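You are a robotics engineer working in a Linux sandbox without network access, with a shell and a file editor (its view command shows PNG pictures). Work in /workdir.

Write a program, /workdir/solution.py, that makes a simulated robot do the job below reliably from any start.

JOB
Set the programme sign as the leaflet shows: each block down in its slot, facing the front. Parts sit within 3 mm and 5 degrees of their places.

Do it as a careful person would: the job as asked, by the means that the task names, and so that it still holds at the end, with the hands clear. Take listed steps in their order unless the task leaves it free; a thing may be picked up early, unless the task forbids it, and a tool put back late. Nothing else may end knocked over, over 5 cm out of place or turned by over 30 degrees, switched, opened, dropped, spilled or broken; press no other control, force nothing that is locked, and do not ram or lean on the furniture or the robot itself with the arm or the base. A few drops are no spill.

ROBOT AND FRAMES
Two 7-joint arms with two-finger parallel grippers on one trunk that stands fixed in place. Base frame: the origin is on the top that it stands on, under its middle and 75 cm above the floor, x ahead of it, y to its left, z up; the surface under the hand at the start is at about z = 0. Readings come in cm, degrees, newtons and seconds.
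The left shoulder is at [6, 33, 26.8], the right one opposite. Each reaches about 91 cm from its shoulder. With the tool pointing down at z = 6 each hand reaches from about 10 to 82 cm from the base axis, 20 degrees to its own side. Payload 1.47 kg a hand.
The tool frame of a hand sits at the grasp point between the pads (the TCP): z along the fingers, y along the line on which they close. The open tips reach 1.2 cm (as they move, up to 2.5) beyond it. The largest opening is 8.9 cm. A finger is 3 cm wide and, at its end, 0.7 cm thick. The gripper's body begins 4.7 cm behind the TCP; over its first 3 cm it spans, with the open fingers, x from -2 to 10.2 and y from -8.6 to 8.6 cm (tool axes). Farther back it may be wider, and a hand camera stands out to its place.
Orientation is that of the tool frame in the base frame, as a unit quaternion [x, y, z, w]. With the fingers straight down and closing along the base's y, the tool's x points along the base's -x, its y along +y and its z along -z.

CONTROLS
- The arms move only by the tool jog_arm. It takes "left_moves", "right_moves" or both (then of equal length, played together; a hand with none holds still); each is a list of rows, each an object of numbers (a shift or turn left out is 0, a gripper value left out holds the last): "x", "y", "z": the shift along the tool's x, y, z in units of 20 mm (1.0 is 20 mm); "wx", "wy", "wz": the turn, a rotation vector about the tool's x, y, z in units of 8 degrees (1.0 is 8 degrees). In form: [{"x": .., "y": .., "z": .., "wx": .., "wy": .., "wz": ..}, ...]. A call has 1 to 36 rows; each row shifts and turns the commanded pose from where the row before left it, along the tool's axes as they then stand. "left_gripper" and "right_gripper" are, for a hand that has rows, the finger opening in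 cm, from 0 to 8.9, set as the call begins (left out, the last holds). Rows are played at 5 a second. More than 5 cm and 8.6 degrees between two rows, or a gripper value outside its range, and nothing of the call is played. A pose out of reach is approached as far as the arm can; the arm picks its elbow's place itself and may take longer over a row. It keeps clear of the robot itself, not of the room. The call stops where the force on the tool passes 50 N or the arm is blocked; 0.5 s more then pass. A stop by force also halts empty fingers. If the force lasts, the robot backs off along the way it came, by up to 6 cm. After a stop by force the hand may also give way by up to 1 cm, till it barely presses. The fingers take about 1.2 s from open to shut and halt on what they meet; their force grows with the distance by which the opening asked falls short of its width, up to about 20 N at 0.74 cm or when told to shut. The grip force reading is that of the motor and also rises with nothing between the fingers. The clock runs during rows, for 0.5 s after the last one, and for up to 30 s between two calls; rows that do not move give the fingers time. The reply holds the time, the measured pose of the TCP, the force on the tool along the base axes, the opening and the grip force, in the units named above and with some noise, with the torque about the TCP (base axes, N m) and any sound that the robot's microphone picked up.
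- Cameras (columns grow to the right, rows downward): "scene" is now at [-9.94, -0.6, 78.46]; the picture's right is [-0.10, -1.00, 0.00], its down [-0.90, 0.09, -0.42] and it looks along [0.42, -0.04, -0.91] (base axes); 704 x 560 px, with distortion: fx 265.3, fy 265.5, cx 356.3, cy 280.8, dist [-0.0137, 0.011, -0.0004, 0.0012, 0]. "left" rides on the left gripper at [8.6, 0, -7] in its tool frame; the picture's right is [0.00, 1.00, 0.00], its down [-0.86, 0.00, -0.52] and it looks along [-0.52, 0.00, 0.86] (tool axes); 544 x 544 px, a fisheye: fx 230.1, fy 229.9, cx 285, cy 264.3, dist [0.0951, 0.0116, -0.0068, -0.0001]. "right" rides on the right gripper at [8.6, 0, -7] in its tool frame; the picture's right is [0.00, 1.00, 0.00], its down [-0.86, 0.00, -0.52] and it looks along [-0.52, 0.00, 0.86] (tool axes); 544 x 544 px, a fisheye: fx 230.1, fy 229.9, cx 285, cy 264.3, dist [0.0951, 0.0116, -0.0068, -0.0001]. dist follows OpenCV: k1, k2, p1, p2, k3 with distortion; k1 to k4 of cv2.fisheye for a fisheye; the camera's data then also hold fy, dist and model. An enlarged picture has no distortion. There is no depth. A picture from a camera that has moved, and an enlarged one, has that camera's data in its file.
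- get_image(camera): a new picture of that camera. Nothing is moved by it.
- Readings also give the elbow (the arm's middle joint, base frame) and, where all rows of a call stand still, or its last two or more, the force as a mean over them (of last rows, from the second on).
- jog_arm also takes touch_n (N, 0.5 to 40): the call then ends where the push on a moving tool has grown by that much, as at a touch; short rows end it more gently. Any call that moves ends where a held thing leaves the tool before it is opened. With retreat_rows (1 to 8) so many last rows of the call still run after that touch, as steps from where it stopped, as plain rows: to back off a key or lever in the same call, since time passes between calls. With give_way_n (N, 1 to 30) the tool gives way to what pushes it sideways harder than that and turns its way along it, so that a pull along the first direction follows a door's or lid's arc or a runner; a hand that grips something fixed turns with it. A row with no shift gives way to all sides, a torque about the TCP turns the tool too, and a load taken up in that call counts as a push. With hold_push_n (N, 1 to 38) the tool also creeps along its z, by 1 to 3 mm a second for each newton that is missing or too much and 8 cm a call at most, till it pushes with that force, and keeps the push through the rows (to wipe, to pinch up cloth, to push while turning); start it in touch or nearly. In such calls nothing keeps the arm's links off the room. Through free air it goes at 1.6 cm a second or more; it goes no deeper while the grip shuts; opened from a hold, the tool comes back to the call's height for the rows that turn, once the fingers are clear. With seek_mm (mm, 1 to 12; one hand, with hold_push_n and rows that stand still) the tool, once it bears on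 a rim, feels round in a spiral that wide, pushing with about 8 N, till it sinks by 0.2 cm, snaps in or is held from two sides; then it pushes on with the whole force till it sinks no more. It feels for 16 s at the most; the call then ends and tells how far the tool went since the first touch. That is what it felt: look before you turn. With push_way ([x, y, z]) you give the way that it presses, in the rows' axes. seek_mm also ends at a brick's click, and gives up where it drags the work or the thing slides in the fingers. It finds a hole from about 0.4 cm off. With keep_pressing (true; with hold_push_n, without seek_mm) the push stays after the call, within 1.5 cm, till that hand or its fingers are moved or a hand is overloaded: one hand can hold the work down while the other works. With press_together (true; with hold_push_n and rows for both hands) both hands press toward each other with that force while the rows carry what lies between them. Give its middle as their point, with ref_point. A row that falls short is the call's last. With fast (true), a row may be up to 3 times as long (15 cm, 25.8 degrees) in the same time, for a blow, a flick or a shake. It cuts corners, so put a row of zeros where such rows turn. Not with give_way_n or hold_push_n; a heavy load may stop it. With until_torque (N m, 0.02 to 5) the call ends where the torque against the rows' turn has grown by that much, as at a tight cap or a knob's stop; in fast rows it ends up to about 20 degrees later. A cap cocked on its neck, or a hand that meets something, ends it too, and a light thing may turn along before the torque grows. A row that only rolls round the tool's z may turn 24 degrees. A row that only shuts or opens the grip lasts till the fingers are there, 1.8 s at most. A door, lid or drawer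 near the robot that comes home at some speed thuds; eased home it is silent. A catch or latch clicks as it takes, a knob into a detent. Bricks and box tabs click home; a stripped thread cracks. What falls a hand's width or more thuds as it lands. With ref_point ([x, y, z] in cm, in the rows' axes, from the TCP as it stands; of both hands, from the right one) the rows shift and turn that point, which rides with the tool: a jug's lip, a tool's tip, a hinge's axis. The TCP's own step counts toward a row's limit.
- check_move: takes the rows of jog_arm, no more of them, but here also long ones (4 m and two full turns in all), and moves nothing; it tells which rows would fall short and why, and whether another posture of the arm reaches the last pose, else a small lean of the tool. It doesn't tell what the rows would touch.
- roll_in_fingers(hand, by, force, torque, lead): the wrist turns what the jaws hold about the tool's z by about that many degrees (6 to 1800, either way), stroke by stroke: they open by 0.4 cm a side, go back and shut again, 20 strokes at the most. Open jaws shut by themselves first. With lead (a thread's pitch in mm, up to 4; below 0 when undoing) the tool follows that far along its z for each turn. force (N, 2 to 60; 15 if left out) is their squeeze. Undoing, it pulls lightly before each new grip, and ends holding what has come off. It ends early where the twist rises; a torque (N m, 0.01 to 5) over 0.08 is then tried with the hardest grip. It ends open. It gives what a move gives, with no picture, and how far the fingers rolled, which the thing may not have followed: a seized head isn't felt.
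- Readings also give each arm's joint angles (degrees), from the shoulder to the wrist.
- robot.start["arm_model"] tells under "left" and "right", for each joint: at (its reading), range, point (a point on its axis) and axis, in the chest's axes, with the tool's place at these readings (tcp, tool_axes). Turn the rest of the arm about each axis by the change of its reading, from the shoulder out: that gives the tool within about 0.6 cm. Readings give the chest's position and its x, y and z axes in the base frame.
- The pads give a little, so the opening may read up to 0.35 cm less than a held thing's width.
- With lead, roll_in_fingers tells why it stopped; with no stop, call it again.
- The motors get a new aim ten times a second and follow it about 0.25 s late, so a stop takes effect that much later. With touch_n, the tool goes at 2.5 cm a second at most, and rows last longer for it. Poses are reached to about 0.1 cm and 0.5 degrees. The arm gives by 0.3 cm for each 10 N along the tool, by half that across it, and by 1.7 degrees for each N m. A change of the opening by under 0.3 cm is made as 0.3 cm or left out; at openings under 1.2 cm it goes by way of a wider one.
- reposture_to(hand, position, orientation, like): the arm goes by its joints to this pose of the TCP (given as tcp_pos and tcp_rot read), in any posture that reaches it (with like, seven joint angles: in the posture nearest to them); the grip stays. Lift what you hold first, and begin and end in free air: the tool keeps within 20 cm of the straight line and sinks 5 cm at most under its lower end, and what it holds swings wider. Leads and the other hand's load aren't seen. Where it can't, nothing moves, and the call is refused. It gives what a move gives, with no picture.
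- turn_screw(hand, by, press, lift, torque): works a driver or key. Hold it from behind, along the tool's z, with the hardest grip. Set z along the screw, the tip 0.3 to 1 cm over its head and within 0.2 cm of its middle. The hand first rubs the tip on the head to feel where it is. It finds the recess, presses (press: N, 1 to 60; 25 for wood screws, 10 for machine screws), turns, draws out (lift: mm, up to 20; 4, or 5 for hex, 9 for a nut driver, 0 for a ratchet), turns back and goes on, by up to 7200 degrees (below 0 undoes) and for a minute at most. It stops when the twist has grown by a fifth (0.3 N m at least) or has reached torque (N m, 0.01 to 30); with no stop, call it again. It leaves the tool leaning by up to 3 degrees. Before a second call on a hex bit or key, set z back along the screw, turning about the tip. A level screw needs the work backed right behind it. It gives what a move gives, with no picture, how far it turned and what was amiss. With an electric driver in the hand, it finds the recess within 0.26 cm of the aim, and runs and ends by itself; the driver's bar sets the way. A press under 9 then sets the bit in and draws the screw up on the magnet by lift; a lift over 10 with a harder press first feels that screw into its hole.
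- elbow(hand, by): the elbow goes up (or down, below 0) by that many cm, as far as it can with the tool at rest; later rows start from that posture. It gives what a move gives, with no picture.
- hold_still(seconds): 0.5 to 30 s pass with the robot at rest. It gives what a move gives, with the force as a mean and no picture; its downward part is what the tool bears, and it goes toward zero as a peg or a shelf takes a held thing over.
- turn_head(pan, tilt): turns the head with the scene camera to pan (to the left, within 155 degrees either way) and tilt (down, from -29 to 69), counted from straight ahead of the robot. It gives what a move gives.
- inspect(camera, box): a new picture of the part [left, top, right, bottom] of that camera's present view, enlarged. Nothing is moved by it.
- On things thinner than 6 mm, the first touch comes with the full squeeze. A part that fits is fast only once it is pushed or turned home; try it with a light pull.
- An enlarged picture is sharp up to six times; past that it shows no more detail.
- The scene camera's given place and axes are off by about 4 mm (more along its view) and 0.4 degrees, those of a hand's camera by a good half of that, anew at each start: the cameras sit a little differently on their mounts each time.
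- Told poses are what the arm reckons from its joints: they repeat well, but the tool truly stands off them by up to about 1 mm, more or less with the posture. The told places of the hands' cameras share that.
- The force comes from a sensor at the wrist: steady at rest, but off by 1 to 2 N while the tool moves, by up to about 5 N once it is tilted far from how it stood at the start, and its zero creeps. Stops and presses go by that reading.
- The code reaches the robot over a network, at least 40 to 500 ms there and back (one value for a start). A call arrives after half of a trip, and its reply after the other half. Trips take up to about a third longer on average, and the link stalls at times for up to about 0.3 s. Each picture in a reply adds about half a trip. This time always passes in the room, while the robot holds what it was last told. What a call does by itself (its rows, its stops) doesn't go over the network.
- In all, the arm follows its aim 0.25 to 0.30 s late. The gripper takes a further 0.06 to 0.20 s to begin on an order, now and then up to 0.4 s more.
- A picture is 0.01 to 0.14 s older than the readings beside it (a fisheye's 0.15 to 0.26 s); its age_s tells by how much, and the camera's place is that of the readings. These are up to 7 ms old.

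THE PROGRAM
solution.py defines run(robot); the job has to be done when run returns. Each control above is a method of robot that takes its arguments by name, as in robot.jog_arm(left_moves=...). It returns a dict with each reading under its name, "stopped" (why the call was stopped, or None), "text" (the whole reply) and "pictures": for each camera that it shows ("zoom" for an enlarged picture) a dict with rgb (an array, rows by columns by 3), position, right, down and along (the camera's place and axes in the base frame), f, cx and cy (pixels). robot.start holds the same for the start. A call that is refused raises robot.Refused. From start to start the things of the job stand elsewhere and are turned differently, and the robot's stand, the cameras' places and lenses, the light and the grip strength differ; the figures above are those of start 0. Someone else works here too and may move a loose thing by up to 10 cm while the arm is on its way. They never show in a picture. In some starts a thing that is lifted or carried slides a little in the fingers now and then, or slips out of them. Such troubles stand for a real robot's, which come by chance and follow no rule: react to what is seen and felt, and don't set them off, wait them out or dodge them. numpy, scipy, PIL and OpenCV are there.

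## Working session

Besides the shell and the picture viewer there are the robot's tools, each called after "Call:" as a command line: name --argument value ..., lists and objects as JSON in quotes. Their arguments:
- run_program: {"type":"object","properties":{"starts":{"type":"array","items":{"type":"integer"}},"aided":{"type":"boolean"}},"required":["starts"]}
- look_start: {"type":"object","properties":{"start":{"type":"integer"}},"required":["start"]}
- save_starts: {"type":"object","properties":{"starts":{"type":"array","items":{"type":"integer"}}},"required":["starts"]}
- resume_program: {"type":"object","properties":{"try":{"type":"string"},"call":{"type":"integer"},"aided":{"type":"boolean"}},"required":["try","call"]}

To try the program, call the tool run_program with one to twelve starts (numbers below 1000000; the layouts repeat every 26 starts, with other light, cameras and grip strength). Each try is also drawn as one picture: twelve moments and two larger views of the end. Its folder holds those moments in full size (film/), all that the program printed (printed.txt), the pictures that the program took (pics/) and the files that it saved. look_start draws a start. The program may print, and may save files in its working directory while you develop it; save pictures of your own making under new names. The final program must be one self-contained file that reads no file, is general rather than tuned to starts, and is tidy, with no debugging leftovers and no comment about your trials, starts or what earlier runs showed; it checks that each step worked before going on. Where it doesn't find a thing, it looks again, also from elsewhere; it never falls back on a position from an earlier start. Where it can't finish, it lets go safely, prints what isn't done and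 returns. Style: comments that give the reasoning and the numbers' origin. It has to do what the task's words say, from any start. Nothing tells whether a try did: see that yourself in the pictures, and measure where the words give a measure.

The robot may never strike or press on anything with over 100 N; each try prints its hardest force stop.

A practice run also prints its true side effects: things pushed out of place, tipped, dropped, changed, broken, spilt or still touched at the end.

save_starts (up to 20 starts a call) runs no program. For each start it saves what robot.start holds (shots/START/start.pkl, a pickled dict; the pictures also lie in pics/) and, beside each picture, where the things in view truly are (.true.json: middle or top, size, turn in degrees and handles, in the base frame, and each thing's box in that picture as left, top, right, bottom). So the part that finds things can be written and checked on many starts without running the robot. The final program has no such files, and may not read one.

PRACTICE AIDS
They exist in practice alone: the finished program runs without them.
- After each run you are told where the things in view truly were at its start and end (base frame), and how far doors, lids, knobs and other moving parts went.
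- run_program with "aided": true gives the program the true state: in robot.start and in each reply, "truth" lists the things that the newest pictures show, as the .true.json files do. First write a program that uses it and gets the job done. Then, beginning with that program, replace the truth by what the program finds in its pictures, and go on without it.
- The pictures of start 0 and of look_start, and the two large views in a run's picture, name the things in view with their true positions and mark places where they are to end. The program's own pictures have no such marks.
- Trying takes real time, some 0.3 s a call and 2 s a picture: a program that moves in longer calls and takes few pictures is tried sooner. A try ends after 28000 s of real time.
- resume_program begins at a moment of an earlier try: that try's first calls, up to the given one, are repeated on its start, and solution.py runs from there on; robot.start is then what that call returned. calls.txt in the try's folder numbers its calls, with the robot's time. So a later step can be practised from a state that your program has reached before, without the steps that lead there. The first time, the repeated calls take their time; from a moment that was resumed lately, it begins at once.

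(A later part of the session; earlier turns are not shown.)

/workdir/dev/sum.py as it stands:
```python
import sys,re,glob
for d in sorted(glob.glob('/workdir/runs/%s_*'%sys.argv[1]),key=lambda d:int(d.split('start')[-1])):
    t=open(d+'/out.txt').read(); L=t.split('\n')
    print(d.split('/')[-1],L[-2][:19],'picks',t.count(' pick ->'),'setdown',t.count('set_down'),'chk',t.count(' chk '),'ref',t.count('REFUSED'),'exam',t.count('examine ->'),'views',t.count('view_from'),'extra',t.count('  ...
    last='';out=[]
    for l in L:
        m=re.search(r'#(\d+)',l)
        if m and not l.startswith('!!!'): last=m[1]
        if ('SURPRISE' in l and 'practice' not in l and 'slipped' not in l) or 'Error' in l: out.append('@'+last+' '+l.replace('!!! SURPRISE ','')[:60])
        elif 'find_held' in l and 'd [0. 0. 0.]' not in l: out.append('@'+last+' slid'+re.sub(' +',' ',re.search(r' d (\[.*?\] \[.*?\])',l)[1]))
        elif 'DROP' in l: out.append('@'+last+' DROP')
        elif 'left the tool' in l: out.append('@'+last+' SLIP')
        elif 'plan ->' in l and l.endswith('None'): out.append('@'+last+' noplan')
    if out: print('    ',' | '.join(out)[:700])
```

Call:
run_program --starts '[0,12,19,20,25,2,3,21]' --aided true

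```text
start 0: the program ran to its end; ended at 1230 s after 717 calls; force stops 0; side effects: none; picture: runs/022_start0/film.png
truly, at the start (base frame, cm): stepped sign stand middle [25.0, -6.1, 3.4], turned 142.0 degrees; letter t block middle [23.0, 17.8, 3.2], turned -81.0 degrees; letter a block middle [23.2, -35.9, 3.2], turned -90.0 degrees; letter l block middle [28.1, 33.3, 3.2], turned -81.0 degrees; letter k block middle [21.2, 29.2, 3.2], turned -81.0 degrees; letter s block middle [36.9, 25.8, 3.2], turned -81.0 degrees; number nine block middle [30.7, -44.6, 3.2], turned -90.0 degrees; colon block middle [23.2, -41.7, 3.2], turned -90.0 degrees; number three block middle [30.8, -27.2, 3.2], turned -90.0 degrees; number zero block middle [38.2, -36.0, 3.2], turned -90.0 degrees; letter t block middle [37.8, 20.1, 3.2], turned -81.0 degrees; letter e block middle [29.0, 27.5, 3.2], turned -81.0 degrees; letter a block middle [23.3, -30.1, 3.2], turned -90.0 degrees; number one block middle [38.3, -30.2, 3.2], turned -90.0 degrees; number one block middle [38.2, -41.8, 3.2], turned -90.0 degrees; colon block middle [30.9, 16.1, 3.2], turned -81.0 degrees
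truly, at the end (base frame, cm): stepped sign stand middle [25.0, -6.1, 3.4], turned 142.0 degrees; letter t block middle [33.8, -17.1, 7.9], turned 142.0 degrees; letter a block middle [31.4, -15.3, 7.9], turned 142.0 degrees; letter l block middle [29.1, -13.4, 7.9], turned 142.0 degrees; letter k block middle [26.7, -11.5, 7.9], turned 143.0 degrees; letter s block middle [24.2, -9.5, 7.9], turned 142.0 degrees; number nine block middle [19.5, -5.8, 7.9], turned 142.0 degrees; colon block middle [17.0, -3.9, 7.9], turned 142.0 degrees; number three block middle [14.6, -2.0, 7.9], turned 142.0 degrees; number zero block middle [12.2, -0.2, 7.9], turned 142.0 degrees; letter t block middle [37.5, -12.4, 3.9], turned 142.0 degrees; letter e block middle [35.1, -10.5, 3.9], turned 142.0 degrees; letter a block middle [32.7, -8.6, 3.9], turned 142.0 degrees; number one block middle [25.5, -3.0, 3.9], turned 142.0 degrees; number one block middle [23.1, -1.1, 3.9], turned 142.0 degrees; colon block middle [20.8, 0.8, 3.9], turned 142.0 degrees
Looking again: practice drop
Looking again: practice drop
Looking again: practice drop
Looking again: practice drop
Looking again: a block is not where it was
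The sign is set.

start 12: the program ran to its end; ended at 1451 s after 900 calls; force stops 0; side effects: none; picture: runs/022_start12/film.png
truly, at the start (base frame, cm): stepped sign stand middle [30.7, -0.1, 3.4], turned 104.0 degrees; letter t block middle [22.0, 25.4, 3.2], turned -90.0 degrees; letter a block middle [22.0, -31.2, 3.2], turned -90.0 degrees; letter l block middle [29.5, 39.9, 3.2], turned -90.0 degrees; letter k block middle [22.0, 37.0, 3.2], turned -90.0 degrees; letter s block middle [37.0, 31.2, 3.2], turned -90.0 degrees; number nine block middle [29.5, -39.9, 3.2], turned -90.0 degrees; colon block middle [22.0, -37.0, 3.2], turned -90.0 degrees; number three block middle [29.5, -22.5, 3.2], turned -90.0 degrees; number zero block middle [37.0, -31.2, 3.2], turned -90.0 degrees; letter t block middle [37.0, 25.4, 3.2], turned -90.0 degrees; letter e block middle [29.5, 34.1, 3.2], turned -90.0 degrees; letter a block middle [22.0, -25.4, 3.2], turned -90.0 degrees; number one block middle [37.0, -25.4, 3.2], turned -90.0 degrees; number one block middle [37.0, -37.0, 3.2], turned -90.0 degrees; colon block middle [29.5, 22.5, 3.2], turned -90.0 degrees
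truly, at the end (base frame, cm): stepped sign stand middle [30.6, -0.1, 3.4], turned 104.0 degrees; letter t block middle [30.7, -14.2, 7.9], turned 103.0 degrees; letter a block middle [30.1, -11.2, 7.9], turned 103.0 degrees; letter l block middle [29.3, -8.3, 7.9], turned 104.0 degrees; letter k block middle [28.6, -5.3, 7.9], turned 103.0 degrees; letter s block middle [27.9, -2.4, 7.9], turned 103.0 degrees; number nine block middle [26.5, 3.6, 7.9], turned 104.0 degrees; colon block middle [25.8, 6.6, 7.9], turned 103.0 degrees; number three block middle [25.0, 9.5, 7.9], turned 104.0 degrees; number zero block middle [30.1, 13.9, 3.9], turned 104.0 degrees; letter t block middle [36.6, -12.8, 3.9], turned 104.0 degrees; letter e block middle [35.9, -9.8, 3.9], turned 103.0 degrees; letter a block middle [35.1, -6.8, 3.9], turned 104.0 degrees; number one block middle [33.0, 2.0, 3.9], turned 104.0 degrees; number one block middle [32.2, 5.0, 3.9], turned 103.0 degrees; colon block middle [31.5, 7.9, 3.9], turned 103.0 degrees
Looking again: practice drop
Looking again: practice drop
Looking again: practice drop
Looking again: practice drop
The sign is set.

start 19: the program ran to its end; ended at 971 s after 662 calls; force stops 0; side effects: none; picture: runs/022_start19/film.png
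truly, at the start (base frame, cm): stepped sign stand middle [29.1, -0.4, 3.4], turned -80.0 degrees; letter t block middle [22.0, 25.4, 3.2], turned -90.0 degrees; letter a block middle [22.0, -31.2, 3.2], turned -90.0 degrees; letter l block middle [29.5, 39.9, 3.2], turned -90.0 degrees; letter k block middle [22.0, 37.0, 3.2], turned -90.0 degrees; letter s block middle [37.0, 31.2, 3.2], turned -90.0 degrees; number nine block middle [29.5, -39.9, 3.2], turned -90.0 degrees; colon block middle [22.0, -37.0, 3.2], turned -90.0 degrees; number three block middle [29.5, -22.5, 3.2], turned -90.0 degrees; number zero block middle [37.0, -31.2, 3.2], turned -90.0 degrees; letter t block middle [37.0, 25.4, 3.2], turned -90.0 degrees; letter e block middle [29.5, 34.1, 3.2], turned -90.0 degrees; letter a block middle [22.0, -25.4, 3.2], turned -90.0 degrees; number one block middle [37.0, -25.4, 3.2], turned -90.0 degrees; number one block middle [37.0, -37.0, 3.2], turned -90.0 degrees; colon block middle [29.5, 22.5, 3.2], turned -90.0 degrees
truly, at the end (base frame, cm): stepped sign stand middle [29.0, -0.4, 3.4], turned -79.0 degrees; letter t block middle [23.8, 12.6, 3.9], turned -79.0 degrees; letter a block middle [30.2, 10.7, 7.9], turned -79.0 degrees; letter l block middle [30.7, 7.7, 7.9], turned -80.0 degrees; letter k block middle [31.3, 4.7, 7.9], turned -79.0 degrees; letter s block middle [31.8, 1.7, 7.9], turned -80.0 degrees; number nine block middle [33.0, -4.3, 7.9], turned -79.0 degrees; colon block middle [27.7, -8.4, 3.9], turned -79.0 degrees; number three block middle [34.1, -10.3, 7.9], turned -79.0 degrees; number zero block middle [28.2, -11.4, 3.9], turned -79.0 degrees; letter t block middle [29.7, 13.7, 7.9], turned -79.0 degrees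; letter e block middle [24.3, 9.6, 3.9], turned -80.0 degrees; letter a block middle [24.9, 6.6, 3.9], turned -79.0 degrees; number one block middle [26.6, -2.4, 3.9], turned -79.0 degrees; number one block middle [27.1, -5.4, 3.9], turned -79.0 degrees; colon block middle [33.5, -7.3, 7.9], turned -80.0 degrees
Looking again: practice drop
Looking again: the block slipped out of the fingers
Looking again: practice drop
Looking again: practice drop
Looking again: practice drop
The sign is set.

start 20: the program ran to its end; ended at 1813 s after 1133 calls; force stops 0; side effects: none; picture: runs/022_start20/film.png
truly, at the start (base frame, cm): stepped sign stand middle [25.4, -4.1, 3.4], turned -50.0 degrees; letter t block middle [22.0, 20.4, 3.2], turned -90.0 degrees; letter a block middle [22.1, -35.7, 3.2], turned -84.0 degrees; letter l block middle [29.5, 34.9, 3.2], turned -90.0 degrees; letter k block middle [22.0, 32.0, 3.2], turned -90.0 degrees; letter s block middle [37.0, 26.2, 3.2], turned -90.0 degrees; number nine block middle [30.4, -43.5, 3.2], turned -84.0 degrees; colon block middle [22.7, -41.4, 3.2], turned -84.0 degrees; number three block middle [28.6, -26.2, 3.2], turned -84.0 degrees; number zero block middle [37.0, -34.1, 3.2], turned -84.0 degrees; letter t block middle [37.0, 20.4, 3.2], turned -90.0 degrees; letter e block middle [29.5, 29.1, 3.2], turned -90.0 degrees; letter a block middle [21.4, -29.9, 3.2], turned -84.0 degrees; number one block middle [36.4, -28.3, 3.2], turned -84.0 degrees; number one block middle [37.6, -39.9, 3.2], turned -84.0 degrees; colon block middle [29.5, 17.5, 3.2], turned -90.0 degrees
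truly, at the end (base frame, cm): stepped sign stand middle [25.4, -4.1, 3.4], turned -50.0 degrees; letter t block middle [51.8, -25.3, 1.5], turned -85.0 degrees; letter a block middle [21.0, 6.2, 7.9], turned -50.0 degrees; letter l block middle [23.0, 3.8, 7.9], turned -50.0 degrees; letter k block middle [24.9, 1.5, 7.9], turned -49.0 degrees; letter s block middle [26.9, -0.9, 7.9], turned -50.0 degrees; number nine block middle [30.8, -5.6, 7.9], turned -50.0 degrees; colon block middle [32.8, -7.9, 7.9], turned -49.0 degrees; number three block middle [34.7, -10.2, 7.9], turned -50.0 degrees; number zero block middle [30.1, -14.0, 3.9], turned -50.0 degrees; letter t block middle [14.5, 4.6, 3.9], turned -51.0 degrees; letter e block middle [16.4, 2.3, 3.9], turned -50.0 degrees; letter a block middle [18.4, -0.1, 3.9], turned -50.0 degrees; number one block middle [24.2, -7.0, 3.9], turned -50.0 degrees; number one block middle [26.2, -9.4, 3.9], turned -50.0 degrees; colon block middle [28.2, -11.7, 3.9], turned -50.0 degrees
Looking again: practice drop
Looking again: practice drop
Looking again: practice drop
Looking again: practice drop
Not done: upper step, slot 1

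start 25: the program ran to its end; ended at 1178 s after 756 calls; force stops 0; side effects: none; picture: runs/022_start25/film.png
truly, at the start (base frame, cm): stepped sign stand middle [24.3, -9.7, 3.4], turned 165.0 degrees; letter t block middle [22.0, 14.6, 3.2], turned -91.0 degrees; letter a block middle [20.5, -39.5, 3.2], turned -92.0 degrees; letter l block middle [29.9, 28.9, 3.2], turned -91.0 degrees; letter k block middle [22.3, 26.2, 3.2], turned -91.0 degrees; letter s block middle [37.2, 20.0, 3.2], turned -91.0 degrees; number nine block middle [27.6, -48.4, 3.2], turned -92.0 degrees; colon block middle [20.3, -45.3, 3.2], turned -92.0 degrees; number three block middle [28.3, -31.1, 3.2], turned -92.0 degrees; number zero block middle [35.5, -40.0, 3.2], turned -92.0 degrees; letter t block middle [37.0, 14.2, 3.2], turned -91.0 degrees; letter e block middle [29.7, 23.1, 3.2], turned -91.0 degrees; letter a block middle [20.7, -33.7, 3.2], turned -92.0 degrees; number one block middle [35.7, -34.2, 3.2], turned -92.0 degrees; number one block middle [35.2, -45.8, 3.2], turned -92.0 degrees; colon block middle [29.5, 11.5, 3.2], turned -91.0 degrees
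truly, at the end (base frame, cm): stepped sign stand middle [24.3, -9.7, 3.4], turned 165.0 degrees; letter t block middle [36.8, -16.3, 7.9], turned 165.0 degrees; letter a block middle [33.8, -15.5, 7.9], turned 166.0 degrees; letter l block middle [30.9, -14.8, 7.9], turned 165.0 degrees; letter k block middle [28.0, -14.0, 7.9], turned 165.0 degrees; letter s block middle [25.0, -13.2, 7.9], turned 165.0 degrees; number nine block middle [19.1, -11.7, 7.9], turned 165.0 degrees; colon block middle [17.7, -5.0, 3.9], turned 165.0 degrees; number three block middle [13.2, -10.1, 7.9], turned 165.0 degrees; number zero block middle [10.2, -9.3, 7.9], turned 165.0 degrees; letter t block middle [38.3, -10.5, 3.9], turned 165.0 degrees; letter e block middle [35.3, -9.8, 3.9], turned 165.0 degrees; letter a block middle [32.4, -9.0, 3.9], turned 165.0 degrees; number one block middle [23.6, -6.6, 3.9], turned 165.0 degrees; number one block middle [20.6, -5.9, 3.9], turned 165.0 degrees; colon block middle [16.1, -10.9, 7.9], turned 165.0 degrees
Looking again: practice drop
Looking again: practice drop
Looking again: practice drop
Looking again: practice drop
The sign is set.

start 2: the program ran to its end; ended at 1254 s after 728 calls; force stops 0; side effects: none; picture: runs/022_start2/film.png
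truly, at the start (base frame, cm): stepped sign stand middle [26.5, 0.9, 3.4], turned -93.0 degrees; letter t block middle [22.0, 25.4, 3.2], turned -90.0 degrees; letter a block middle [22.3, -30.2, 3.2], turned -91.0 degrees; letter l block middle [29.5, 39.9, 3.2], turned -90.0 degrees; letter k block middle [22.0, 37.0, 3.2], turned -90.0 degrees; letter s block middle [37.0, 31.2, 3.2], turned -90.0 degrees; number nine block middle [29.6, -39.1, 3.2], turned -91.0 degrees; colon block middle [22.1, -36.0, 3.2], turned -91.0 degrees; number three block middle [30.0, -21.7, 3.2], turned -91.0 degrees; number zero block middle [37.3, -30.6, 3.2], turned -91.0 degrees; letter t block middle [37.0, 25.4, 3.2], turned -90.0 degrees; letter e block middle [29.5, 34.1, 3.2], turned -90.0 degrees; letter a block middle [22.4, -24.4, 3.2], turned -91.0 degrees; number one block middle [37.4, -24.8, 3.2], turned -91.0 degrees; number one block middle [37.1, -36.3, 3.2], turned -91.0 degrees; colon block middle [29.5, 22.5, 3.2], turned -90.0 degrees
truly, at the end (base frame, cm): stepped sign stand middle [26.5, 0.9, 3.4], turned -93.0 degrees; letter t block middle [24.4, 14.7, 3.9], turned -92.0 degrees; letter a block middle [30.3, 11.5, 7.9], turned -93.0 degrees; letter l block middle [30.1, 8.4, 7.9], turned -93.0 degrees; letter k block middle [30.0, 5.3, 7.9], turned -92.0 degrees; letter s block middle [29.8, 2.3, 7.9], turned -93.0 degrees; number nine block middle [29.6, -3.8, 7.9], turned -92.0 degrees; colon block middle [23.4, -6.5, 3.9], turned -93.0 degrees; number three block middle [29.3, -9.9, 7.9], turned -93.0 degrees; number zero block middle [23.1, -12.7, 3.9], turned -92.0 degrees; letter t block middle [30.4, 14.5, 7.9], turned -93.0 degrees;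 letter e block middle [24.2, 11.7, 3.9], turned -93.0 degrees; letter a block middle [24.1, 8.7, 3.9], turned -93.0 degrees; number one block middle [23.7, -0.5, 3.9], turned -93.0 degrees; number one block middle [23.6, -3.5, 3.9], turned -93.0 degrees; colon block middle [29.4, -6.9, 7.9], turned -92.0 degrees
Looking again: practice drop
Looking again: the left hand did not get through (None)
Looking again: practice drop
Looking again: practice drop
Looking again: practice drop
The sign is set.

start 3: the program ran to its end; ended at 7658 s after 5776 calls; force stops 0; side effects: none; picture: runs/022_start3/film.png
truly, at the start (base frame, cm): stepped sign stand middle [29.4, -9.9, 3.4], turned -84.0 degrees; letter t block middle [23.3, 14.6, 3.2], turned -90.0 degrees; letter a block middle [20.5, -41.1, 3.2], turned -90.0 degrees; letter l block middle [30.8, 29.1, 3.2], turned -90.0 degrees; letter k block middle [23.3, 26.2, 3.2], turned -90.0 degrees; letter s block middle [38.3, 20.4, 3.2], turned -90.0 degrees; number nine block middle [28.0, -49.8, 3.2], turned -90.0 degrees; colon block middle [20.5, -46.9, 3.2], turned -90.0 degrees; number three block middle [28.0, -32.4, 3.2], turned -90.0 degrees; number zero block middle [35.5, -41.1, 3.2], turned -90.0 degrees; letter t block middle [38.3, 14.6, 3.2], turned -90.0 degrees; letter e block middle [30.8, 23.3, 3.2], turned -90.0 degrees; letter a block middle [20.5, -35.3, 3.2], turned -90.0 degrees; number one block middle [35.5, -35.3, 3.2], turned -90.0 degrees; number one block middle [35.5, -46.9, 3.2], turned -90.0 degrees; colon block middle [30.8, 11.7, 3.2], turned -90.0 degrees
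truly, at the end (base frame, cm): stepped sign stand middle [29.3, -9.9, 3.4], turned -84.0 degrees; letter t block middle [25.0, 3.5, 3.9], turned -83.0 degrees; letter a block middle [25.7, -2.5, 3.9], turned -83.0 degrees; letter l block middle [31.7, -2.0, 7.9], turned -84.0 degrees; letter k block middle [32.0, -4.9, 7.9], turned -83.0 degrees; letter s block middle [32.3, -8.0, 7.9], turned -84.0 degrees; number nine block middle [33.0, -14.0, 7.9], turned -84.0 degrees; colon block middle [33.4, -17.1, 7.9], turned -84.0 degrees; number three block middle [33.6, -20.1, 7.9], turned -84.0 degrees; number zero block middle [27.7, -20.8, 3.9], turned -84.0 degrees; letter t block middle [31.0, 4.2, 7.9], turned -84.0 degrees; letter e block middle [25.4, 0.4, 3.9], turned -83.0 degrees; letter a block middle [14.0, -34.5, 0.6], turned -30.0 degrees; number one block middle [26.7, -11.7, 3.9], turned -84.0 degrees; number one block middle [27.1, -14.7, 3.9], turned -84.0 degrees; colon block middle [27.4, -17.7, 3.9], turned -84.0 degrees
Looking again: practice drop
Looking again: practice drop
Looking again: practice drop
Looking again: practice drop
Not done: upper step, slot 2

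start 21: the program ran to its end; ended at 1507 s after 983 calls; force stops 0; side effects: agenda sign block10 on the floor; picture: runs/022_start21/film.png
truly, at the start (base frame, cm): stepped sign stand middle [25.8, -13.8, 3.4], turned -148.0 degrees; letter t block middle [21.1, 15.0, 3.2], turned -89.0 degrees; letter a block middle [22.0, -41.2, 3.2], turned -90.0 degrees; letter l block middle [28.4, 29.6, 3.2], turned -89.0 degrees; letter k block middle [20.9, 26.6, 3.2], turned -89.0 degrees; letter s block middle [36.0, 21.1, 3.2], turned -89.0 degrees; number nine block middle [29.5, -49.9, 3.2], turned -90.0 degrees; colon block middle [22.0, -47.0, 3.2], turned -90.0 degrees; number three block middle [29.5, -32.5, 3.2], turned -90.0 degrees; number zero block middle [37.0, -41.2, 3.2], turned -90.0 degrees; letter t block middle [36.1, 15.3, 3.2], turned -89.0 degrees; letter e block middle [28.5, 23.8, 3.2], turned -89.0 degrees; letter a block middle [22.0, -35.4, 3.2], turned -90.0 degrees; number one block middle [37.0, -35.4, 3.2], turned -90.0 degrees; number one block middle [37.0, -47.0, 3.2], turned -90.0 degrees; colon block middle [28.7, 12.2, 3.2], turned -89.0 degrees
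truly, at the end (base frame, cm): stepped sign stand middle [25.8, -13.8, 3.4], turned -148.0 degrees; letter t block middle [35.9, -4.1, 3.9], turned -147.0 degrees; letter a block middle [36.5, -10.8, 7.9], turned -148.0 degrees; letter l block middle [33.9, -12.5, 7.9], turned -148.0 degrees; letter k block middle [31.4, -14.1, 7.9], turned -148.0 degrees; letter s block middle [28.7, -15.7, 7.9], turned -148.0 degrees; number nine block middle [23.6, -19.0, 7.9], turned -148.0 degrees; colon block middle [21.0, -20.6, 7.9], turned -148.0 degrees; number three block middle [18.5, -22.2, 7.9], turned -148.0 degrees; number zero block middle [12.7, -18.7, 3.9], turned -148.0 degrees; letter t block middle [47.0, 59.8, -73.7], turned -13.0 degrees; letter e block middle [33.3, -5.7, 3.9], turned -146.0 degrees; letter a block middle [30.7, -7.3, 3.9], turned -148.0 degrees; number one block middle [23.0, -12.2, 3.9], turned -148.0 degrees; number one block middle [20.4, -13.8, 3.9], turned -148.0 degrees; colon block middle [17.9, -15.5, 3.9], turned -148.0 degrees
Looking again: practice drop
Looking again: practice drop
Looking again: practice drop
Looking again: practice drop
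Not done: upper step, slot 1
```

```bash
cd /workdir; wc -l src/*; python3 dev/sum.py 022 2>&1 | cut -c1-220 | head -60
```

```text
  206 src/a_geometry.py
  215 src/b_vision.py
  250 src/c_things.py
  229 src/d_arm.py
  622 src/e_job.py
 1522 total
022_start0 calls 717 real 742  picks 25 setdown 4 chk 13 ref 0 exam 6 views 12 extra 2
     @58 DROP | @94 DROP | @123 DROP | @158 DROP | @209 a block is not where it was
022_start2 calls 728 real 687  picks 25 setdown 4 chk 16 ref 0 exam 6 views 12 extra 3
     @66 DROP | @91 the left hand did not get through (None) | @120 DROP | @151 DROP | @199 DROP
022_start3 calls 5776 real 342 picks 21 setdown 1 chk 2285 ref 0 exam 18 views 64 extra 1
     @67 DROP | @149 DROP | @189 noplan | @951 DROP | @1039 noplan | @2037 DROP | @2118 noplan | @3478 noplan | @4661 noplan
022_start12 calls 900 real 823  picks 30 setdown 8 chk 21 ref 0 exam 9 views 27 extra 1
     @63 DROP | @151 DROP | @319 DROP | @346 DROP | @477 noplan | @477 noplan
022_start19 calls 662 real 568  picks 24 setdown 2 chk 0 ref 0 exam 5 views 12 extra 2
     @62 DROP | @383 SLIP | @412 DROP | @447 DROP | @506 DROP
022_start20 calls 1133 real 103 picks 23 setdown 3 chk 26 ref 0 exam 23 views 88 extra 3
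     @63 DROP | @95 noplan | @424 DROP | @490 noplan | @544 DROP | @597 DROP | @651 noplan | @932 noplan | @1042 noplan
022_start21 calls 983 real 791  picks 24 setdown 4 chk 3 ref 0 exam 20 views 71 extra 1
     @62 DROP | @102 DROP | @204 DROP | @445 DROP | @811 slid[0.05 0. 0.41] [-0. -1. 0.]
022_start25 calls 756 real 658  picks 23 setdown 2 chk 6 ref 0 exam 10 views 29 extra 5
     @67 DROP | @110 DROP | @187 DROP | @268 DROP
```

```bash
cd /workdir; cat src/e_job.py
```

```text
# ---------------------------------------------------------------- the job

GOOD_FIT = 0.7      # share of the edges found; a right pose gives 0.8 and more, a wrong one about 0.5
STAND_FIT = 0.6     # less for the stand, whose edges fade in the shade of its blocks
PICKS = 12          # for one slot; a block that falls face down needs up to four more
SURVEYS = 40
TRUNK = Box.spanning(np.eye(4), (-14, -4.5, 0), (4.5, 4.5, 25))     # the robot's own, which is bluish too
FAR = 47            # beyond the trays; other things stand there, and the leaflet hides much of the table

Hold = namedtuple('Hold', 'arm grip opening')


class Job:
    def __init__(self, robot):
        self.robot = robot
        self.arms = [Arm(robot, 'left'), Arm(robot, 'right')]
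        self.cast = colour_cast(robot.start['pictures']['scene']['rgb'])
        self.head_correction = np.eye(4)
        self.leaflet = self.stand = None
        self.tiles, self.filled = {}, set()
        self.blocks, self.pockets, self.spots, self.unsearched = [], [], [], []
        self.ground = np.zeros(Relief.GROUND.shape[:2])
        self.calibrated = False
        self.failed = []        # (arm, pose of its tool) where a pick or an insertion went wrong
        self.tries = Counter()  # picks made for each slot
        self.random = np.random.default_rng(0)

    # ------------------------------------------------------------ what stands where

    def sheet(self):
        return Box.spanning(self.leaflet, (-SHEET[0], -0.2, 0), (SHEET[0], 0.5, SHEET[1]))

    def others(self, block=None):
        return [Box(other.pose, BLOCK) for other in self.blocks if other is not block]

    def explained(self, block=None):
        """The boxes that account for blue in a picture, apart from that block."""
        boxes = self.others(block) + stand_boxes(self.stand, self.filled)[2:]
        return [self.sheet(), TRUNK] + [Box(box.pose, box.half + 0.2) for box in boxes]

    def screens(self, block=None):
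        """All that can hide that block."""
        return self.explained(block) + stand_boxes(raised(self.stand, -RIM))

    def relief(self, block=None, slots=()):
        """All that a hand could run into, apart from that block and those in these slots."""
        strips = [Box.spanning(self.leaflet, (-SHEET[0], -0.2, z), (SHEET[0], 0.5, z + 1)) for z in range(30)]
        blocks = [Box(box.pose, box.half + 0.2) for box in self.others(block)]     # as the head camera errs
        return Relief([Box(TRUNK.pose, TRUNK.half - (1.5, 1.5, 0)), *strips, *blocks, *map(pocket_box, self.pockets),
                       *stand_boxes(self.stand, self.filled - set(slots))], self.ground)

    def note_pocket(self, block):
        if block.pocketed:
            self.pockets = [pose for pose in self.pockets if distance(pose, block.pose) > 2.5] + [block.pose]

    def head_view(self, whole=None, points=None):
        if whole is None:
            picture = self.robot.get_image(camera='scene')['pictures']['scene']
        else:
            picture = enlarge(self.robot, 'scene', whole, points)
        return View(picture, self.cast, self.head_correction)

    def find_stand(self, view, screens=()):
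        screens = [self.sheet(), *screens]
        pose, quality = fit_stand(view, search_stand(view, self.filled, screens), self.filled, screens)
        if quality < STAND_FIT:
            raise Surprise('the stand is not seen well enough')
        return pose

    def survey(self):
        """Parks the hands and finds everything anew with the head camera."""
        for arm in self.arms:
            arm.park()
        whole = self.head_view()
        try:
            self.leaflet = find_leaflet(whole)
        except Surprise:
            if not self.tiles:      # once it is read, blocks in the stand may well hide its bars
                raise
        if not self.tiles:
            close = self.head_view(whole, self.sheet().corners())
            self.tiles = read_leaflet(close, find_leaflet(close))
        rough = search_stand(whole, self.filled, [self.sheet()])[0]
        close = self.head_view(whole, Box.spanning(rough, (*-STAND - 4, 0), (*STAND + 4, 10)).corners())
        seen = self.find_stand(close)
        if not self.calibrated:
            self.stand = level(seen)
            for arm in self.arms:
                self.calibrate(arm)
            self.calibrated = True
            return self.survey()
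        if distance(seen, self.stand) < 2 and angle(seen, self.stand) < 2:
            # The stand has not moved since a hand measured it: the difference is the head camera's error.
            self.head_correction = self.head_correction @ inv(close.pose) @ self.stand @ inv(seen) @ close.pose
            whole, close = (View(view.lens, self.cast, self.head_correction) for view in (whole, close))
        else:
            self.stand = level(seen)
        self.filled = {slot for slot in self.filled if self.top_is_blue(close, slot)}
        self.blocks = []
        places = [patch.mean(0) for patch in blue_patches(whole, (22, 0, 3.5), 60, self.explained())]
        places = np.reshape([place for place in places if 3 < place[0] < FAR + 13], (-1, 3))
        while len(places):
            # One sharp enlargement holds a tray and a bit more.
            group = norm(places - places[places[:, 1].argmax()], axis=1) < 28
            corners = np.concatenate([Box(shift(*place), np.full(3, 4.5)).corners() for place in places[group]])
            close = self.head_view(whole, corners)
            self.check_pockets(close)
            for place in places[group]:
                self.notice(close, place, 8)
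            places = places[~group]
        self.map_table(whole)
        # The head camera cannot see behind the shoulders, the stand and its own pole.
        self.unsearched = [np.array([x, y, 3.0]) for x, y in ((18, 45), (18, -45), (34, 0), (16, 16), (16, -16),
                                                                (38, 35), (38, -35))]

    def top_is_blue(self, view, slot):
        top = apply(self.stand @ slot_pose(slot), lattice(np.linspace(-1, 1, 11), np.linspace(-0.3, 0.3, 5), BLOCK[2]))
        return is_block(view.colours(top)).mean() > 0.6

    def is_new(self, point):
        return all(box.gap(point) > 0.6 for box in self.others())

    def check_pockets(self, view):
        """Adds the blocks that still stand in known pockets, so that one that fell among them is told apart."""
        for pocket in self.pockets:
            if self.is_new(pocket[:3, 3]) and view.sees(Box(pocket, BLOCK).corners()).all():
                block = best_block([view], [(pocket, True)], RESTING, [])
                block.read([view], self.tiles)
                if block.quality > (0.5 if block.marked else GOOD_FIT) and distance(block.pose, pocket) < 0.6:
                    block.pose = shift(*(pocket - block.pose)[:3, 3]) @ block.pose
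                    self.blocks.append(block)

    def notice(self, view, place, radius):
        """Adds the blocks round that place that are not yet known.

        Blocks that touch in the picture make one patch, so what each leaves unexplained is looked at anew.
        """
        tried = []
        while True:
            points = [patch.mean(0) for patch in blue_patches(view, place, radius, self.explained())]
            points = [point for point in points if norm(point - place) < radius - 2.5 and self.is_new(point)
                      and all(norm(point - other) > 1 for other in tried)]
            if not points:
                return
            tried.append(points[0])
            block = block_from_one_view(view, points[0], self.explained())
            if block.pose[0, 3] > FAR and block.quality < 0.6:     # some other blue thing, such as a pen
                continue
            block.read([view], self.tiles)
            # One view gives no height: what seems to be inside the stand is in truth on top of it.
            while min(box.gap(block.pose[:3, 3]) for box in stand_boxes(self.stand)) < 0.5:
                block.pose = shift(*0.3 * unit(view.eye - block.pose[:3, 3])) @ block.pose
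                block.pocketed = False
            self.blocks.append(block)
            self.note_pocket(block)

    def map_table(self, view):
        """Notes where the trays' boards and other things are, and spots with 3 cm of bare table all round."""
        grid = Relief.GROUND
        x, y = grid[..., 0], grid[..., 1]
        rgb = view.colours(grid + BOARD * UP)
        seen = view.sees(grid, [self.sheet(), TRUNK] + stand_boxes(self.stand, self.filled))
        # Far off, whatever is dark or hidden is taken to be as tall as a pen in a cup, and leaning as far.
        other = (is_block(rgb) & view.sees(grid, [Box(box.pose, box.half + 1.5) for box in self.others()])) | ~seen
        other = cv2.dilate(np.uint8(other & (x > FAR + 5) | (x > FAR + 17)), np.ones((11, 11)))
        self.ground = np.maximum(BOARD * (is_wood(rgb) & seen), 16 * other)
        # Farther out lie the arms' bases and the table's edges.
        bare = ~is_wood(rgb) & ~is_block(rgb) & seen & (3 < x) & (x < FAR) & (abs(y) < 23)
        room = 0.5 * cv2.distanceTransform(np.uint8(bare), cv2.DIST_L2, 5)
        self.spots = [(spot, min(free, 6)) for spot, free in zip(grid[room > 3], room[room > 3])]

    # ------------------------------------------------------------ looking with the hands

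    def nearest_arms(self, point):
        return sorted(self.arms, key=lambda arm: norm(point - arm.shoulder))

    def approach(self, arm, tool):
        """Brings the arm to its entry pose, if it can go from there to the tool's pose."""
        for other in self.arms:
            if other is not arm:
                other.park()
        if not 1 < arm.opening < 3.2:
            arm.set_fingers(2 * BLOCK[1] + SPARE)
        try:
            arm.enter(tool)
        except self.robot.Refused:
            return False
        return arm.can_follow([raised(tool, HOVER), tool])

    def calibrate(self, arm):
        """Corrects the hand camera's given place from views of the stand from all sides."""
        views, stands = [], []
        for yaw in (0, 90, 180, 270):
            tool = self.stand @ turn(z=yaw) @ shift(-3, 0, 17) @ DOWN
            if arm.fits(tool, self.relief(), 0, 3) and self.approach(arm, tool):
                arm.move([raised(tool, 3), tool])
                views.append(arm.look())
                stands.append(self.find_stand(views[-1]))
        if len(views) < 2:
            raise Surprise('the %s hand cannot look at the stand' % arm.name)
        correction, stand, miss = solve_mount(views, stands)
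        if miss > 0.25:
            raise Surprise('the stand has moved')
        arm.correction, self.stand = arm.correction @ correction, stand

    def view_from(self, point, azimuth, block=None):
        """Puts a hand camera where it looks down on the point from about that side; returns its arm."""
        relief, near = self.relief(), Box(shift(*point), np.full(3, 1.6)).corners()
        screens = self.others(block) + [self.sheet()] + stand_boxes(self.stand, self.filled)
        for (aside, out), arm, twist in itertools.product(
                ((0, 13), (-30, 13), (30, 13), (0, 8), (-50, 12), (50, 12), (-40, 6), (40, 6)),
                self.nearest_arms(point), (-35, 35, 0, -75, 75)):
            eye = shift(*point) @ turn(z=azimuth + aside) @ shift(out, 0, 18)
            tool = eye @ turn(z=twist) @ DOWN @ shift(*-arm.mount[:3, 3])
            view = arm.foresee(tool)
            if (view.sees(near).all() and view.sees(point[None] + 0.5 * UP, screens).all()
                    and arm.fits(tool, relief, 0, 3) and self.approach(arm, tool)):
                arm.move([raised(tool, HOVER), tool])
                return arm
        return None

    def examine(self, block):
        """Goes round a block with a hand camera till its pose is sure and its glyph read, or all is seen."""
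        block.examined, views, middles = True, [], []
        front = heading(-block.pose[:3, 1]) if abs(block.pose[2, 1]) < 0.7 else heading(block.pose[:3, 0])
        seats = self.pockets + [self.stand @ slot_pose(slot) for slot in self.tiles if slot not in self.filled]
        point, empty = block.pose[:3, 3], 0
        for side in (0, 180, 90, 270):
            arm = self.view_from(point, front + side, block)
            if arm is None:
                continue
            view = arm.look(Box(shift(*point), np.full(3, 4.0)).corners())
            middle = blue_near(view, point, self.explained(block))
            if middle is None:
                empty += 1
                continue
            views.append(view)
            middles.append(middle)
            if len(views) > 1:
                found = block_from_views(views, middles, self.screens(block), seats)
                block.pose, block.pocketed, block.quality = found.pose, found.pocketed, found.quality
                block.slots, block.marked = set(), False
                block.read(views, self.tiles, self.others(block))
                if block.quality > GOOD_FIT and (block.marked or abs(block.pose[2, 1]) > 0.9):
                    return
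        if empty > len(views):
            self.blocks.remove(block)

    def fallen(self):
        """The blocks that lie, lean, are on the stand, or stand loose with their glyph hidden."""
        def on_stand(block):
            return stand_boxes(self.stand)[0].gap(block.pose[:3, 3] * (1, 1, 0)) < 1

        for block in list(self.blocks):
            if not block.examined and (on_stand(block) or not block.pocketed):
                self.examine(block)
        return [block for block in self.blocks if not block.stuck
                and (on_stand(block) or not block.upright() or not (block.pocketed or block.marked))]

    def block_for(self, slot):
        """A block for the slot; looks further till there is one, or nowhere left to look."""
        while True:
            fitting = [block for block in self.blocks if slot in block.slots and not block.stuck]
            unread = sorted((block for block in self.blocks if not block.slots and not block.examined),
                            key=lambda block: (block.marked, -block.quality))
            if fitting:
                seat = self.stand @ slot_pose(slot)
                return min(fitting, key=lambda block: (block.pocketed, distance(block.pose, seat)))
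            if unread and not (unread[0].marked and self.unsearched):
                self.examine(unread[0])
            elif self.unsearched:
                place = self.unsearched.pop(0)
                arm = self.view_from(place + 3 * UP, 90 * np.sign(place[1]))
                if arm:
                    self.notice(arm.look(), place, 16)
            else:
                return None

    # ------------------------------------------------------------ planning

    def carrying(self, arm, start, end, held, relief):
        """The way from one pose of the tool to the other, as low as is safe; None if there is none."""
< truncated lines 284-347 >
....chain([[[seat] * (slot in block.slots)]], self.rests(slot, block))):
            if not block.slots:     # either end may be its top
                kinds = kinds + [[goal @ turn(y=180) for goal in goals] for goals in kinds]
            for arm, grip, opening in self.holds(block, relief, seat) if any(kinds) else ():
                tool = block.pose @ grip
                if any(who is arm and angle(pose, tool) < 5 for who, pose in unreached):
                    continue
                if rank == 0 and (not can_insert(grip) or self.failures(arm, seat @ grip) > 1):
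                    continue
                for goal, way in self.ways(arm, tool, grip, kinds, relief):
                    if not self.approach(arm, tool):
                        unreached.append((arm, tool))
                        break
                    if arm.can_follow([raised(tool, HOVER), tool, *way]):
                        return Hold(arm, grip, opening), goal if rank else None
        return None

    # ------------------------------------------------------------ handling

    def pick(self, block, arm, grip, opening):
        """Measures the block from just above it and takes it."""
        self.failed.append((arm, block.pose @ grip))    # struck off again if all goes well
        arm.move([raised(block.pose @ grip, HOVER + 3), raised(block.pose @ grip, HOVER)],
                 **{arm.name + '_gripper': float(width_in(grip) + SPARE)})
        view = arm.look(Box(block.pose, BLOCK + 1.2).corners())
        # The head camera errs by up to 0.4 cm; farther off it may be another block, in a tray that was moved.
        guesses = [(shift(x, y) @ block.pose, block.pocketed) for x, y in itertools.product((0, -0.3, 0.3), repeat=2)]
        found = best_block([view], guesses, RESTING, self.screens(block))
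        if found.quality > GOOD_FIT and distance(found.pose, block.pose) < 0.8:
            block.pose = found.pose
        elif block.pocketed or found.quality < 0.4:     # a loose one was measured from several sides already
            raise Surprise('a block is not where it was')
        self.note_pocket(block)
        tool = block.pose @ grip
        arm.move([raised(tool, 3.2)], **{arm.name + '_gripper': float(opening)})
        if arm.feel(tool) > 0.3:
            raise Surprise('the fingers did not get down to the block')
        arm.settle(tool)
        off = inv(arm.tool) @ tool
        arm.set_fingers(0)
        if not -0.4 < arm.opening - width_in(grip) < 0.2:    # the pads give by up to 0.35 cm
            arm.set_fingers(opening)
            raise Surprise('the fingers did not close on the block')
        # The pads square and centre the block; an error along them stays.
        arm.held = shift(off[0, 3], 0, off[2, 3]) @ turn(y=turn_of(off)[1]) @ inv(grip)
        self.blocks.remove(block)
        self.failed.pop()

    def watch_stand(self, arm):
        """The stand as the hand's camera sees it from close by; None if it has been moved.

        From there all slots look alike, so the fit begins at the last known pose. In doubt the
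        hand rises till the stand's ends are in view.
        """
        screens = [self.sheet(), Box(arm.tool @ arm.held, BLOCK + 0.7)]
        pose, quality = fit_stand(arm.look(), [self.stand], self.filled, screens)
        if quality < STAND_FIT or distance(pose, self.stand) > 0.6 or angle(pose, self.stand) > 2:
            low = arm.tool
            arm.move([raised(low, 10) if arm.may_reach(raised(low, 10), 2) else arm.entry(low)])
            found = self.find_stand(arm.look(), [Box(arm.tool @ arm.held, BLOCK + 0.7)])
            if distance(found, pose) > 0.6 or angle(found, pose) > 2:
                self.stand = level(found)
                return None
            arm.move([low])
        self.stand = level(pose)
        return pose

    def insert(self, arm, slot):
        """Carries the held block to its slot and feels it in; where it won't go, it stays in the hand."""
        seat = slot_pose(slot)
        for _ in range(3):
            # Look from beside the row, where no other block stands behind the held one.
            camera = apply(seat @ inv(arm.held), arm.mount[:3, 3])[0]
            lookout = shift(np.clip(camera, -13, 13) - camera, 4.9 * np.sign(seat[1, 3]) - seat[1, 3]) @ seat
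            ways = (self.carrying(arm, arm.tool, self.stand @ end @ inv(arm.held), arm.held, self.relief())
                    for end in (lookout, seat))
            way = next((way[:-1] for way in ways if way and arm.can_follow(way[:-1])), None)
            if way is None:
                break
            arm.move(way)
            seen = self.watch_stand(arm)
            if seen is None:
                continue
            arm.held = block_in_hand(arm.look(Box(arm.tool @ arm.held, BLOCK + 1.5).corners()), arm.tool, arm.held)
            tool = frame((seen @ seat)[:3, 3], self.stand[:3, :3]) @ inv(arm.held)
            above, ready = at_height(tool, arm.tool[2, 3]), raised(tool, DEPTH + 0.4)
            if not (arm.fits(tool, self.relief(), 2 * BLOCK[1], 2 * BLOCK[1] + 1, margin=0.03, spare=-1)
                    and arm.can_follow([above, tool])):
                break
            arm.move([above])
            if arm.feel(ready) < 0.2:
                arm.settle(ready)
            # The slot leaves 0.6 mm a side, less than the arm's own error: mostly the block lands on the rim.
            if arm.feel(raised(tool, -0.3)) > 0.55:
                arm.jog([{'x': 0}] * 3, hold_push_n=8, seek_mm=4, push_way=(-arm.tool[2, :3]).tolist())
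            if -0.4 < arm.tool[2, 3] - tool[2, 3] < DEPTH - 0.4:    # it may have slid down in the fingers since
                arm.set_fingers(2 * BLOCK[1] + 1)
                self.check_seated(arm, slot)
                return
        self.failed.append((arm, self.stand @ seat @ inv(arm.held)))

    def check_seated(self, arm, slot):
        arm.move([raised(arm.tool, 4)])
        arm.move([raised(arm.tool, 2)], **{arm.name + '_gripper': float(2 * BLOCK[1] + SPARE)})
        seat = self.stand @ slot_pose(slot)
        view = arm.look(Box(seat, BLOCK + 1.2).corners())
        found = best_block([view], [(seat, True)], (0.3, 0.3, 0.3, 2, 2, 2), stand_boxes(self.stand, self.filled)[2:])
        if found.quality < 0.5 or distance(found.pose, seat) > DEPTH / 2:
            raise Surprise('the block does not sit in its slot')
        self.filled.add(slot)

    def set_down(self, arm, slot, planned=None):
        """Sets the held block down by touch, as planned or else wherever it can; returns its pose."""
        relief, grip = self.relief(), inv(arm.held)
        first = [] if planned is None else [(planned, self.carrying(arm, arm.tool, planned @ grip, arm.held, relief))]
        others = (way for kinds in self.rests(slot) for way in self.ways(arm, arm.tool, grip, kinds, relief))
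        for goal, way in itertools.chain(first, others):
            if way and arm.can_follow(way):
                arm.move(way[:-1])
                arm.move([raised(way[-1], 2.5)])
                if abs(self.let_go(arm, raised(way[-1], -1.0)) - 1.0) > 0.4:
                    raise Surprise('the block did not come down as it was held')
                return goal
        raise Surprise('there is no place to set the block down')

    def let_go(self, arm, lowest):
        """Lowers the held block till it bears on something, and leaves it; returns how far short of `lowest`."""
        short = arm.feel(lowest)
        arm.set_fingers(arm.opening + 1)
        arm.move([raised(arm.tool, HOVER)])
        return short

    def free_hands(self):
        """Puts down what a hand still holds: on the bare table, or failing that just where it is."""
        for arm in self.arms:
            try:
                if arm.held is not None:
                    self.set_down(arm, min(self.tiles))
            except Surprise:
                if arm.held is not None:
                    self.let_go(arm, at_height(arm.tool, 2.5))

    def step(self):
        """Moves one block on; False if none can be moved. One that has twice defied the hand waits for more room."""
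        for patience in (2, np.inf):
            for slot, block in self.tasks():
                if sum(distance(tool, block.pose) < 5 for _, tool in self.failed) < patience and self.fill(slot, block):
                    return True
        return False

    def tasks(self):
        """Slots with their blocks: fallen blocks first, as they are in the way, then slots that a hand can get at."""
        for block in self.fallen():
            slots = [slot for slot in self.open_slots() if slot in block.slots or not block.slots]
            if slots:
                yield max(slots, key=lambda slot: self.sits_in(slot, block)), block
        for slot in self.open_slots():
            block, seat = self.block_for(slot), self.stand @ slot_pose(slot)
            relief = self.relief(block)
            if block and any(arm.fits(seat @ grip, relief, 2 * BLOCK[1], 2 * BLOCK[1] + 1)
                             for _, grip in grips(seat) if can_insert(grip) for arm in self.arms):
                yield slot, block

    def sits_in(self, slot, block):
        seat = self.stand @ slot_pose(slot)
        return slot in block.slots and distance(block.pose, seat) < 0.45 and angle(block.pose, seat) < 6

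    def fill(self, slot, block):
        """Brings the block one step nearer to the slot; False if it is stuck for now."""
        if self.sits_in(slot, block):
            self.blocks.remove(block)
            self.filled.add(slot)
            return True
        self.tries[slot] += 1
        while not self.bring(block, slot):
            if not self.make_room(block):
                block.stuck = not self.drag(block)
                break
        self.tries[slot] -= block.stuck
        return not block.stuck

    def drag(self, block):
        """Draws a lying block that the fingers can't get round to where they can, by pressing on it."""
        relief, centre, box = self.relief(block), block.pose[:3, 3], Box(block.pose, BLOCK - 0.15)
        if block.pocketed or np.ptp(box.corners()[:, 2]) > 3.6:     # a standing one would topple
            return False
        top = centre + UP * min(BLOCK / (abs(block.pose[2, :3]) + 1e-6))
        foot = np.array([[*centre[:2], box.corners()[:, 2].min() - BOARD - 0.5]])
        tips = [(arm, shift(*top) @ turn(z=yaw) @ DOWN @ turn(y=lean) @ shift(1.5 * np.sign(lean), 0, -2.5))
                for lean in (0, 25, -25, 50) for arm in self.nearest_arms(centre) for yaw in range(0, 360, 15)]
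        tips = [(arm, tool) for arm, tool in tips if arm.fits(raised(tool, 0.2), relief, 0, 0)]
        steps = [apply(turn(z=yaw), (length, 0, 0)) for length in (2, 4, 7) for yaw in range(0, 360, 20)]
        # It is not to run into anything, fall farther than off a tray, or come nearer to the table's edge.
        steps = [step for step in steps if not relief.clears(foot + step) and abs(centre + step)[1] < max(abs(centre[1]), 35)
                 and all(relief.clears(box.skin(0.5) + part * step) for part in np.linspace(0.2, 1, 9))]
        freeing = (step for step in steps
                   if any(self.holds(Block(shift(*step) @ block.pose, False, 0), relief, self.stand)))
        for step in itertools.chain(freeing, self.random.permutation(steps)):
            for arm, tool in tips:
                end = shift(*step) @ tool
                if (all(arm.fits(shift(*part * step + 0.2 * UP) @ tool, relief, 0, 0) for part in (0.33, 0.67, 1))
                        and self.approach(arm, tool) and arm.can_follow([raised(tool, HOVER), tool, end])):
                    arm.move([raised(tool, HOVER), raised(tool, 2.5)], **{arm.name + '_gripper': 0.0})
                    if abs(arm.feel(raised(tool, -1.0)) - 1.0) < 0.7:
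                        arm.jog(arm.rows([shift(*step) @ arm.tool], 0.4) + [{'x': 0}] * 2, hold_push_n=3,
                                push_way=(-arm.tool[2, :3]).tolist())
                        block.pose = shift(*step) @ block.pose
                    arm.move([raised(arm.tool, HOVER)])
                    block.examined = False
                    return True
        return False

    def make_room(self, block):
        """Takes a set block out to the table, if the few next to a fallen one keep the hand from it."""
        seats = {slot: self.stand @ slot_pose(slot) for slot in self.filled}
        near = sorted((slot for slot in seats if distance(seats[slot], block.pose) < 9),
                      key=lambda slot: distance(seats[slot], block.pose))
        if block.pocketed or not any(self.holds(block, self.relief(block, near), self.stand)):
            return False
        for slot in near:
            neighbour = Block(seats[slot], True, 1.0)
            self.filled.remove(slot)
            self.blocks.append(neighbour)
            if self.bring(neighbour, slot):
                return True
            self.blocks.remove(neighbour)
            self.filled.add(slot)
        return False

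    def bring(self, block, slot):
        """Brings the block to the slot if it is known to belong there and can go, else to the bare table."""
        planned = self.plan(block, slot)
        if planned is None:
            return False
        hold, goal = planned
        self.pick(block, *hold)
        if goal is None:
            self.insert(hold.arm, slot)
        if hold.arm.held is not None:
            block.pose = self.set_down(hold.arm, slot, goal)
            # Once it stands, an unread block shows both its faces.
            block.pocketed, block.examined = False, bool(block.slots) or not block.upright()
            self.blocks.append(block)
        return True

    def open_slots(self):
        """The slots still worth a try, the lower step first: blocks on the upper one are in the hand's way."""
        return sorted(slot for slot in self.tiles if slot not in self.filled and self.tries[slot] < PICKS)


def run(robot):
    job, idle = Job(robot), 0
    for _ in range(SURVEYS):
        try:
            job.free_hands()
            job.survey()
            if not job.open_slots() or idle > 1:
                break
            steps = 0
            while job.step():
                steps += 1
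            idle = 0 if steps else idle + 1
            job.failed.clear()      # with all else done there is more room, and they are worth another try
        except (Surprise, robot.Refused) as trouble:
            print('Looking again:', trouble)
    else:
        with contextlib.suppress(Surprise, robot.Refused):
            job.free_hands()
            for arm in job.arms:
                arm.park()
    missing = ['%s step, slot %d' % (('lower', 'upper')[step], column + 1)
               for step, column in sorted(set(job.tiles) - job.filled)]
    if not job.tiles:
        print('Not done: the leaflet could not be read.')
    else:
        print('Not done: ' + '; '.join(missing) if missing else 'The sign is set.')
```

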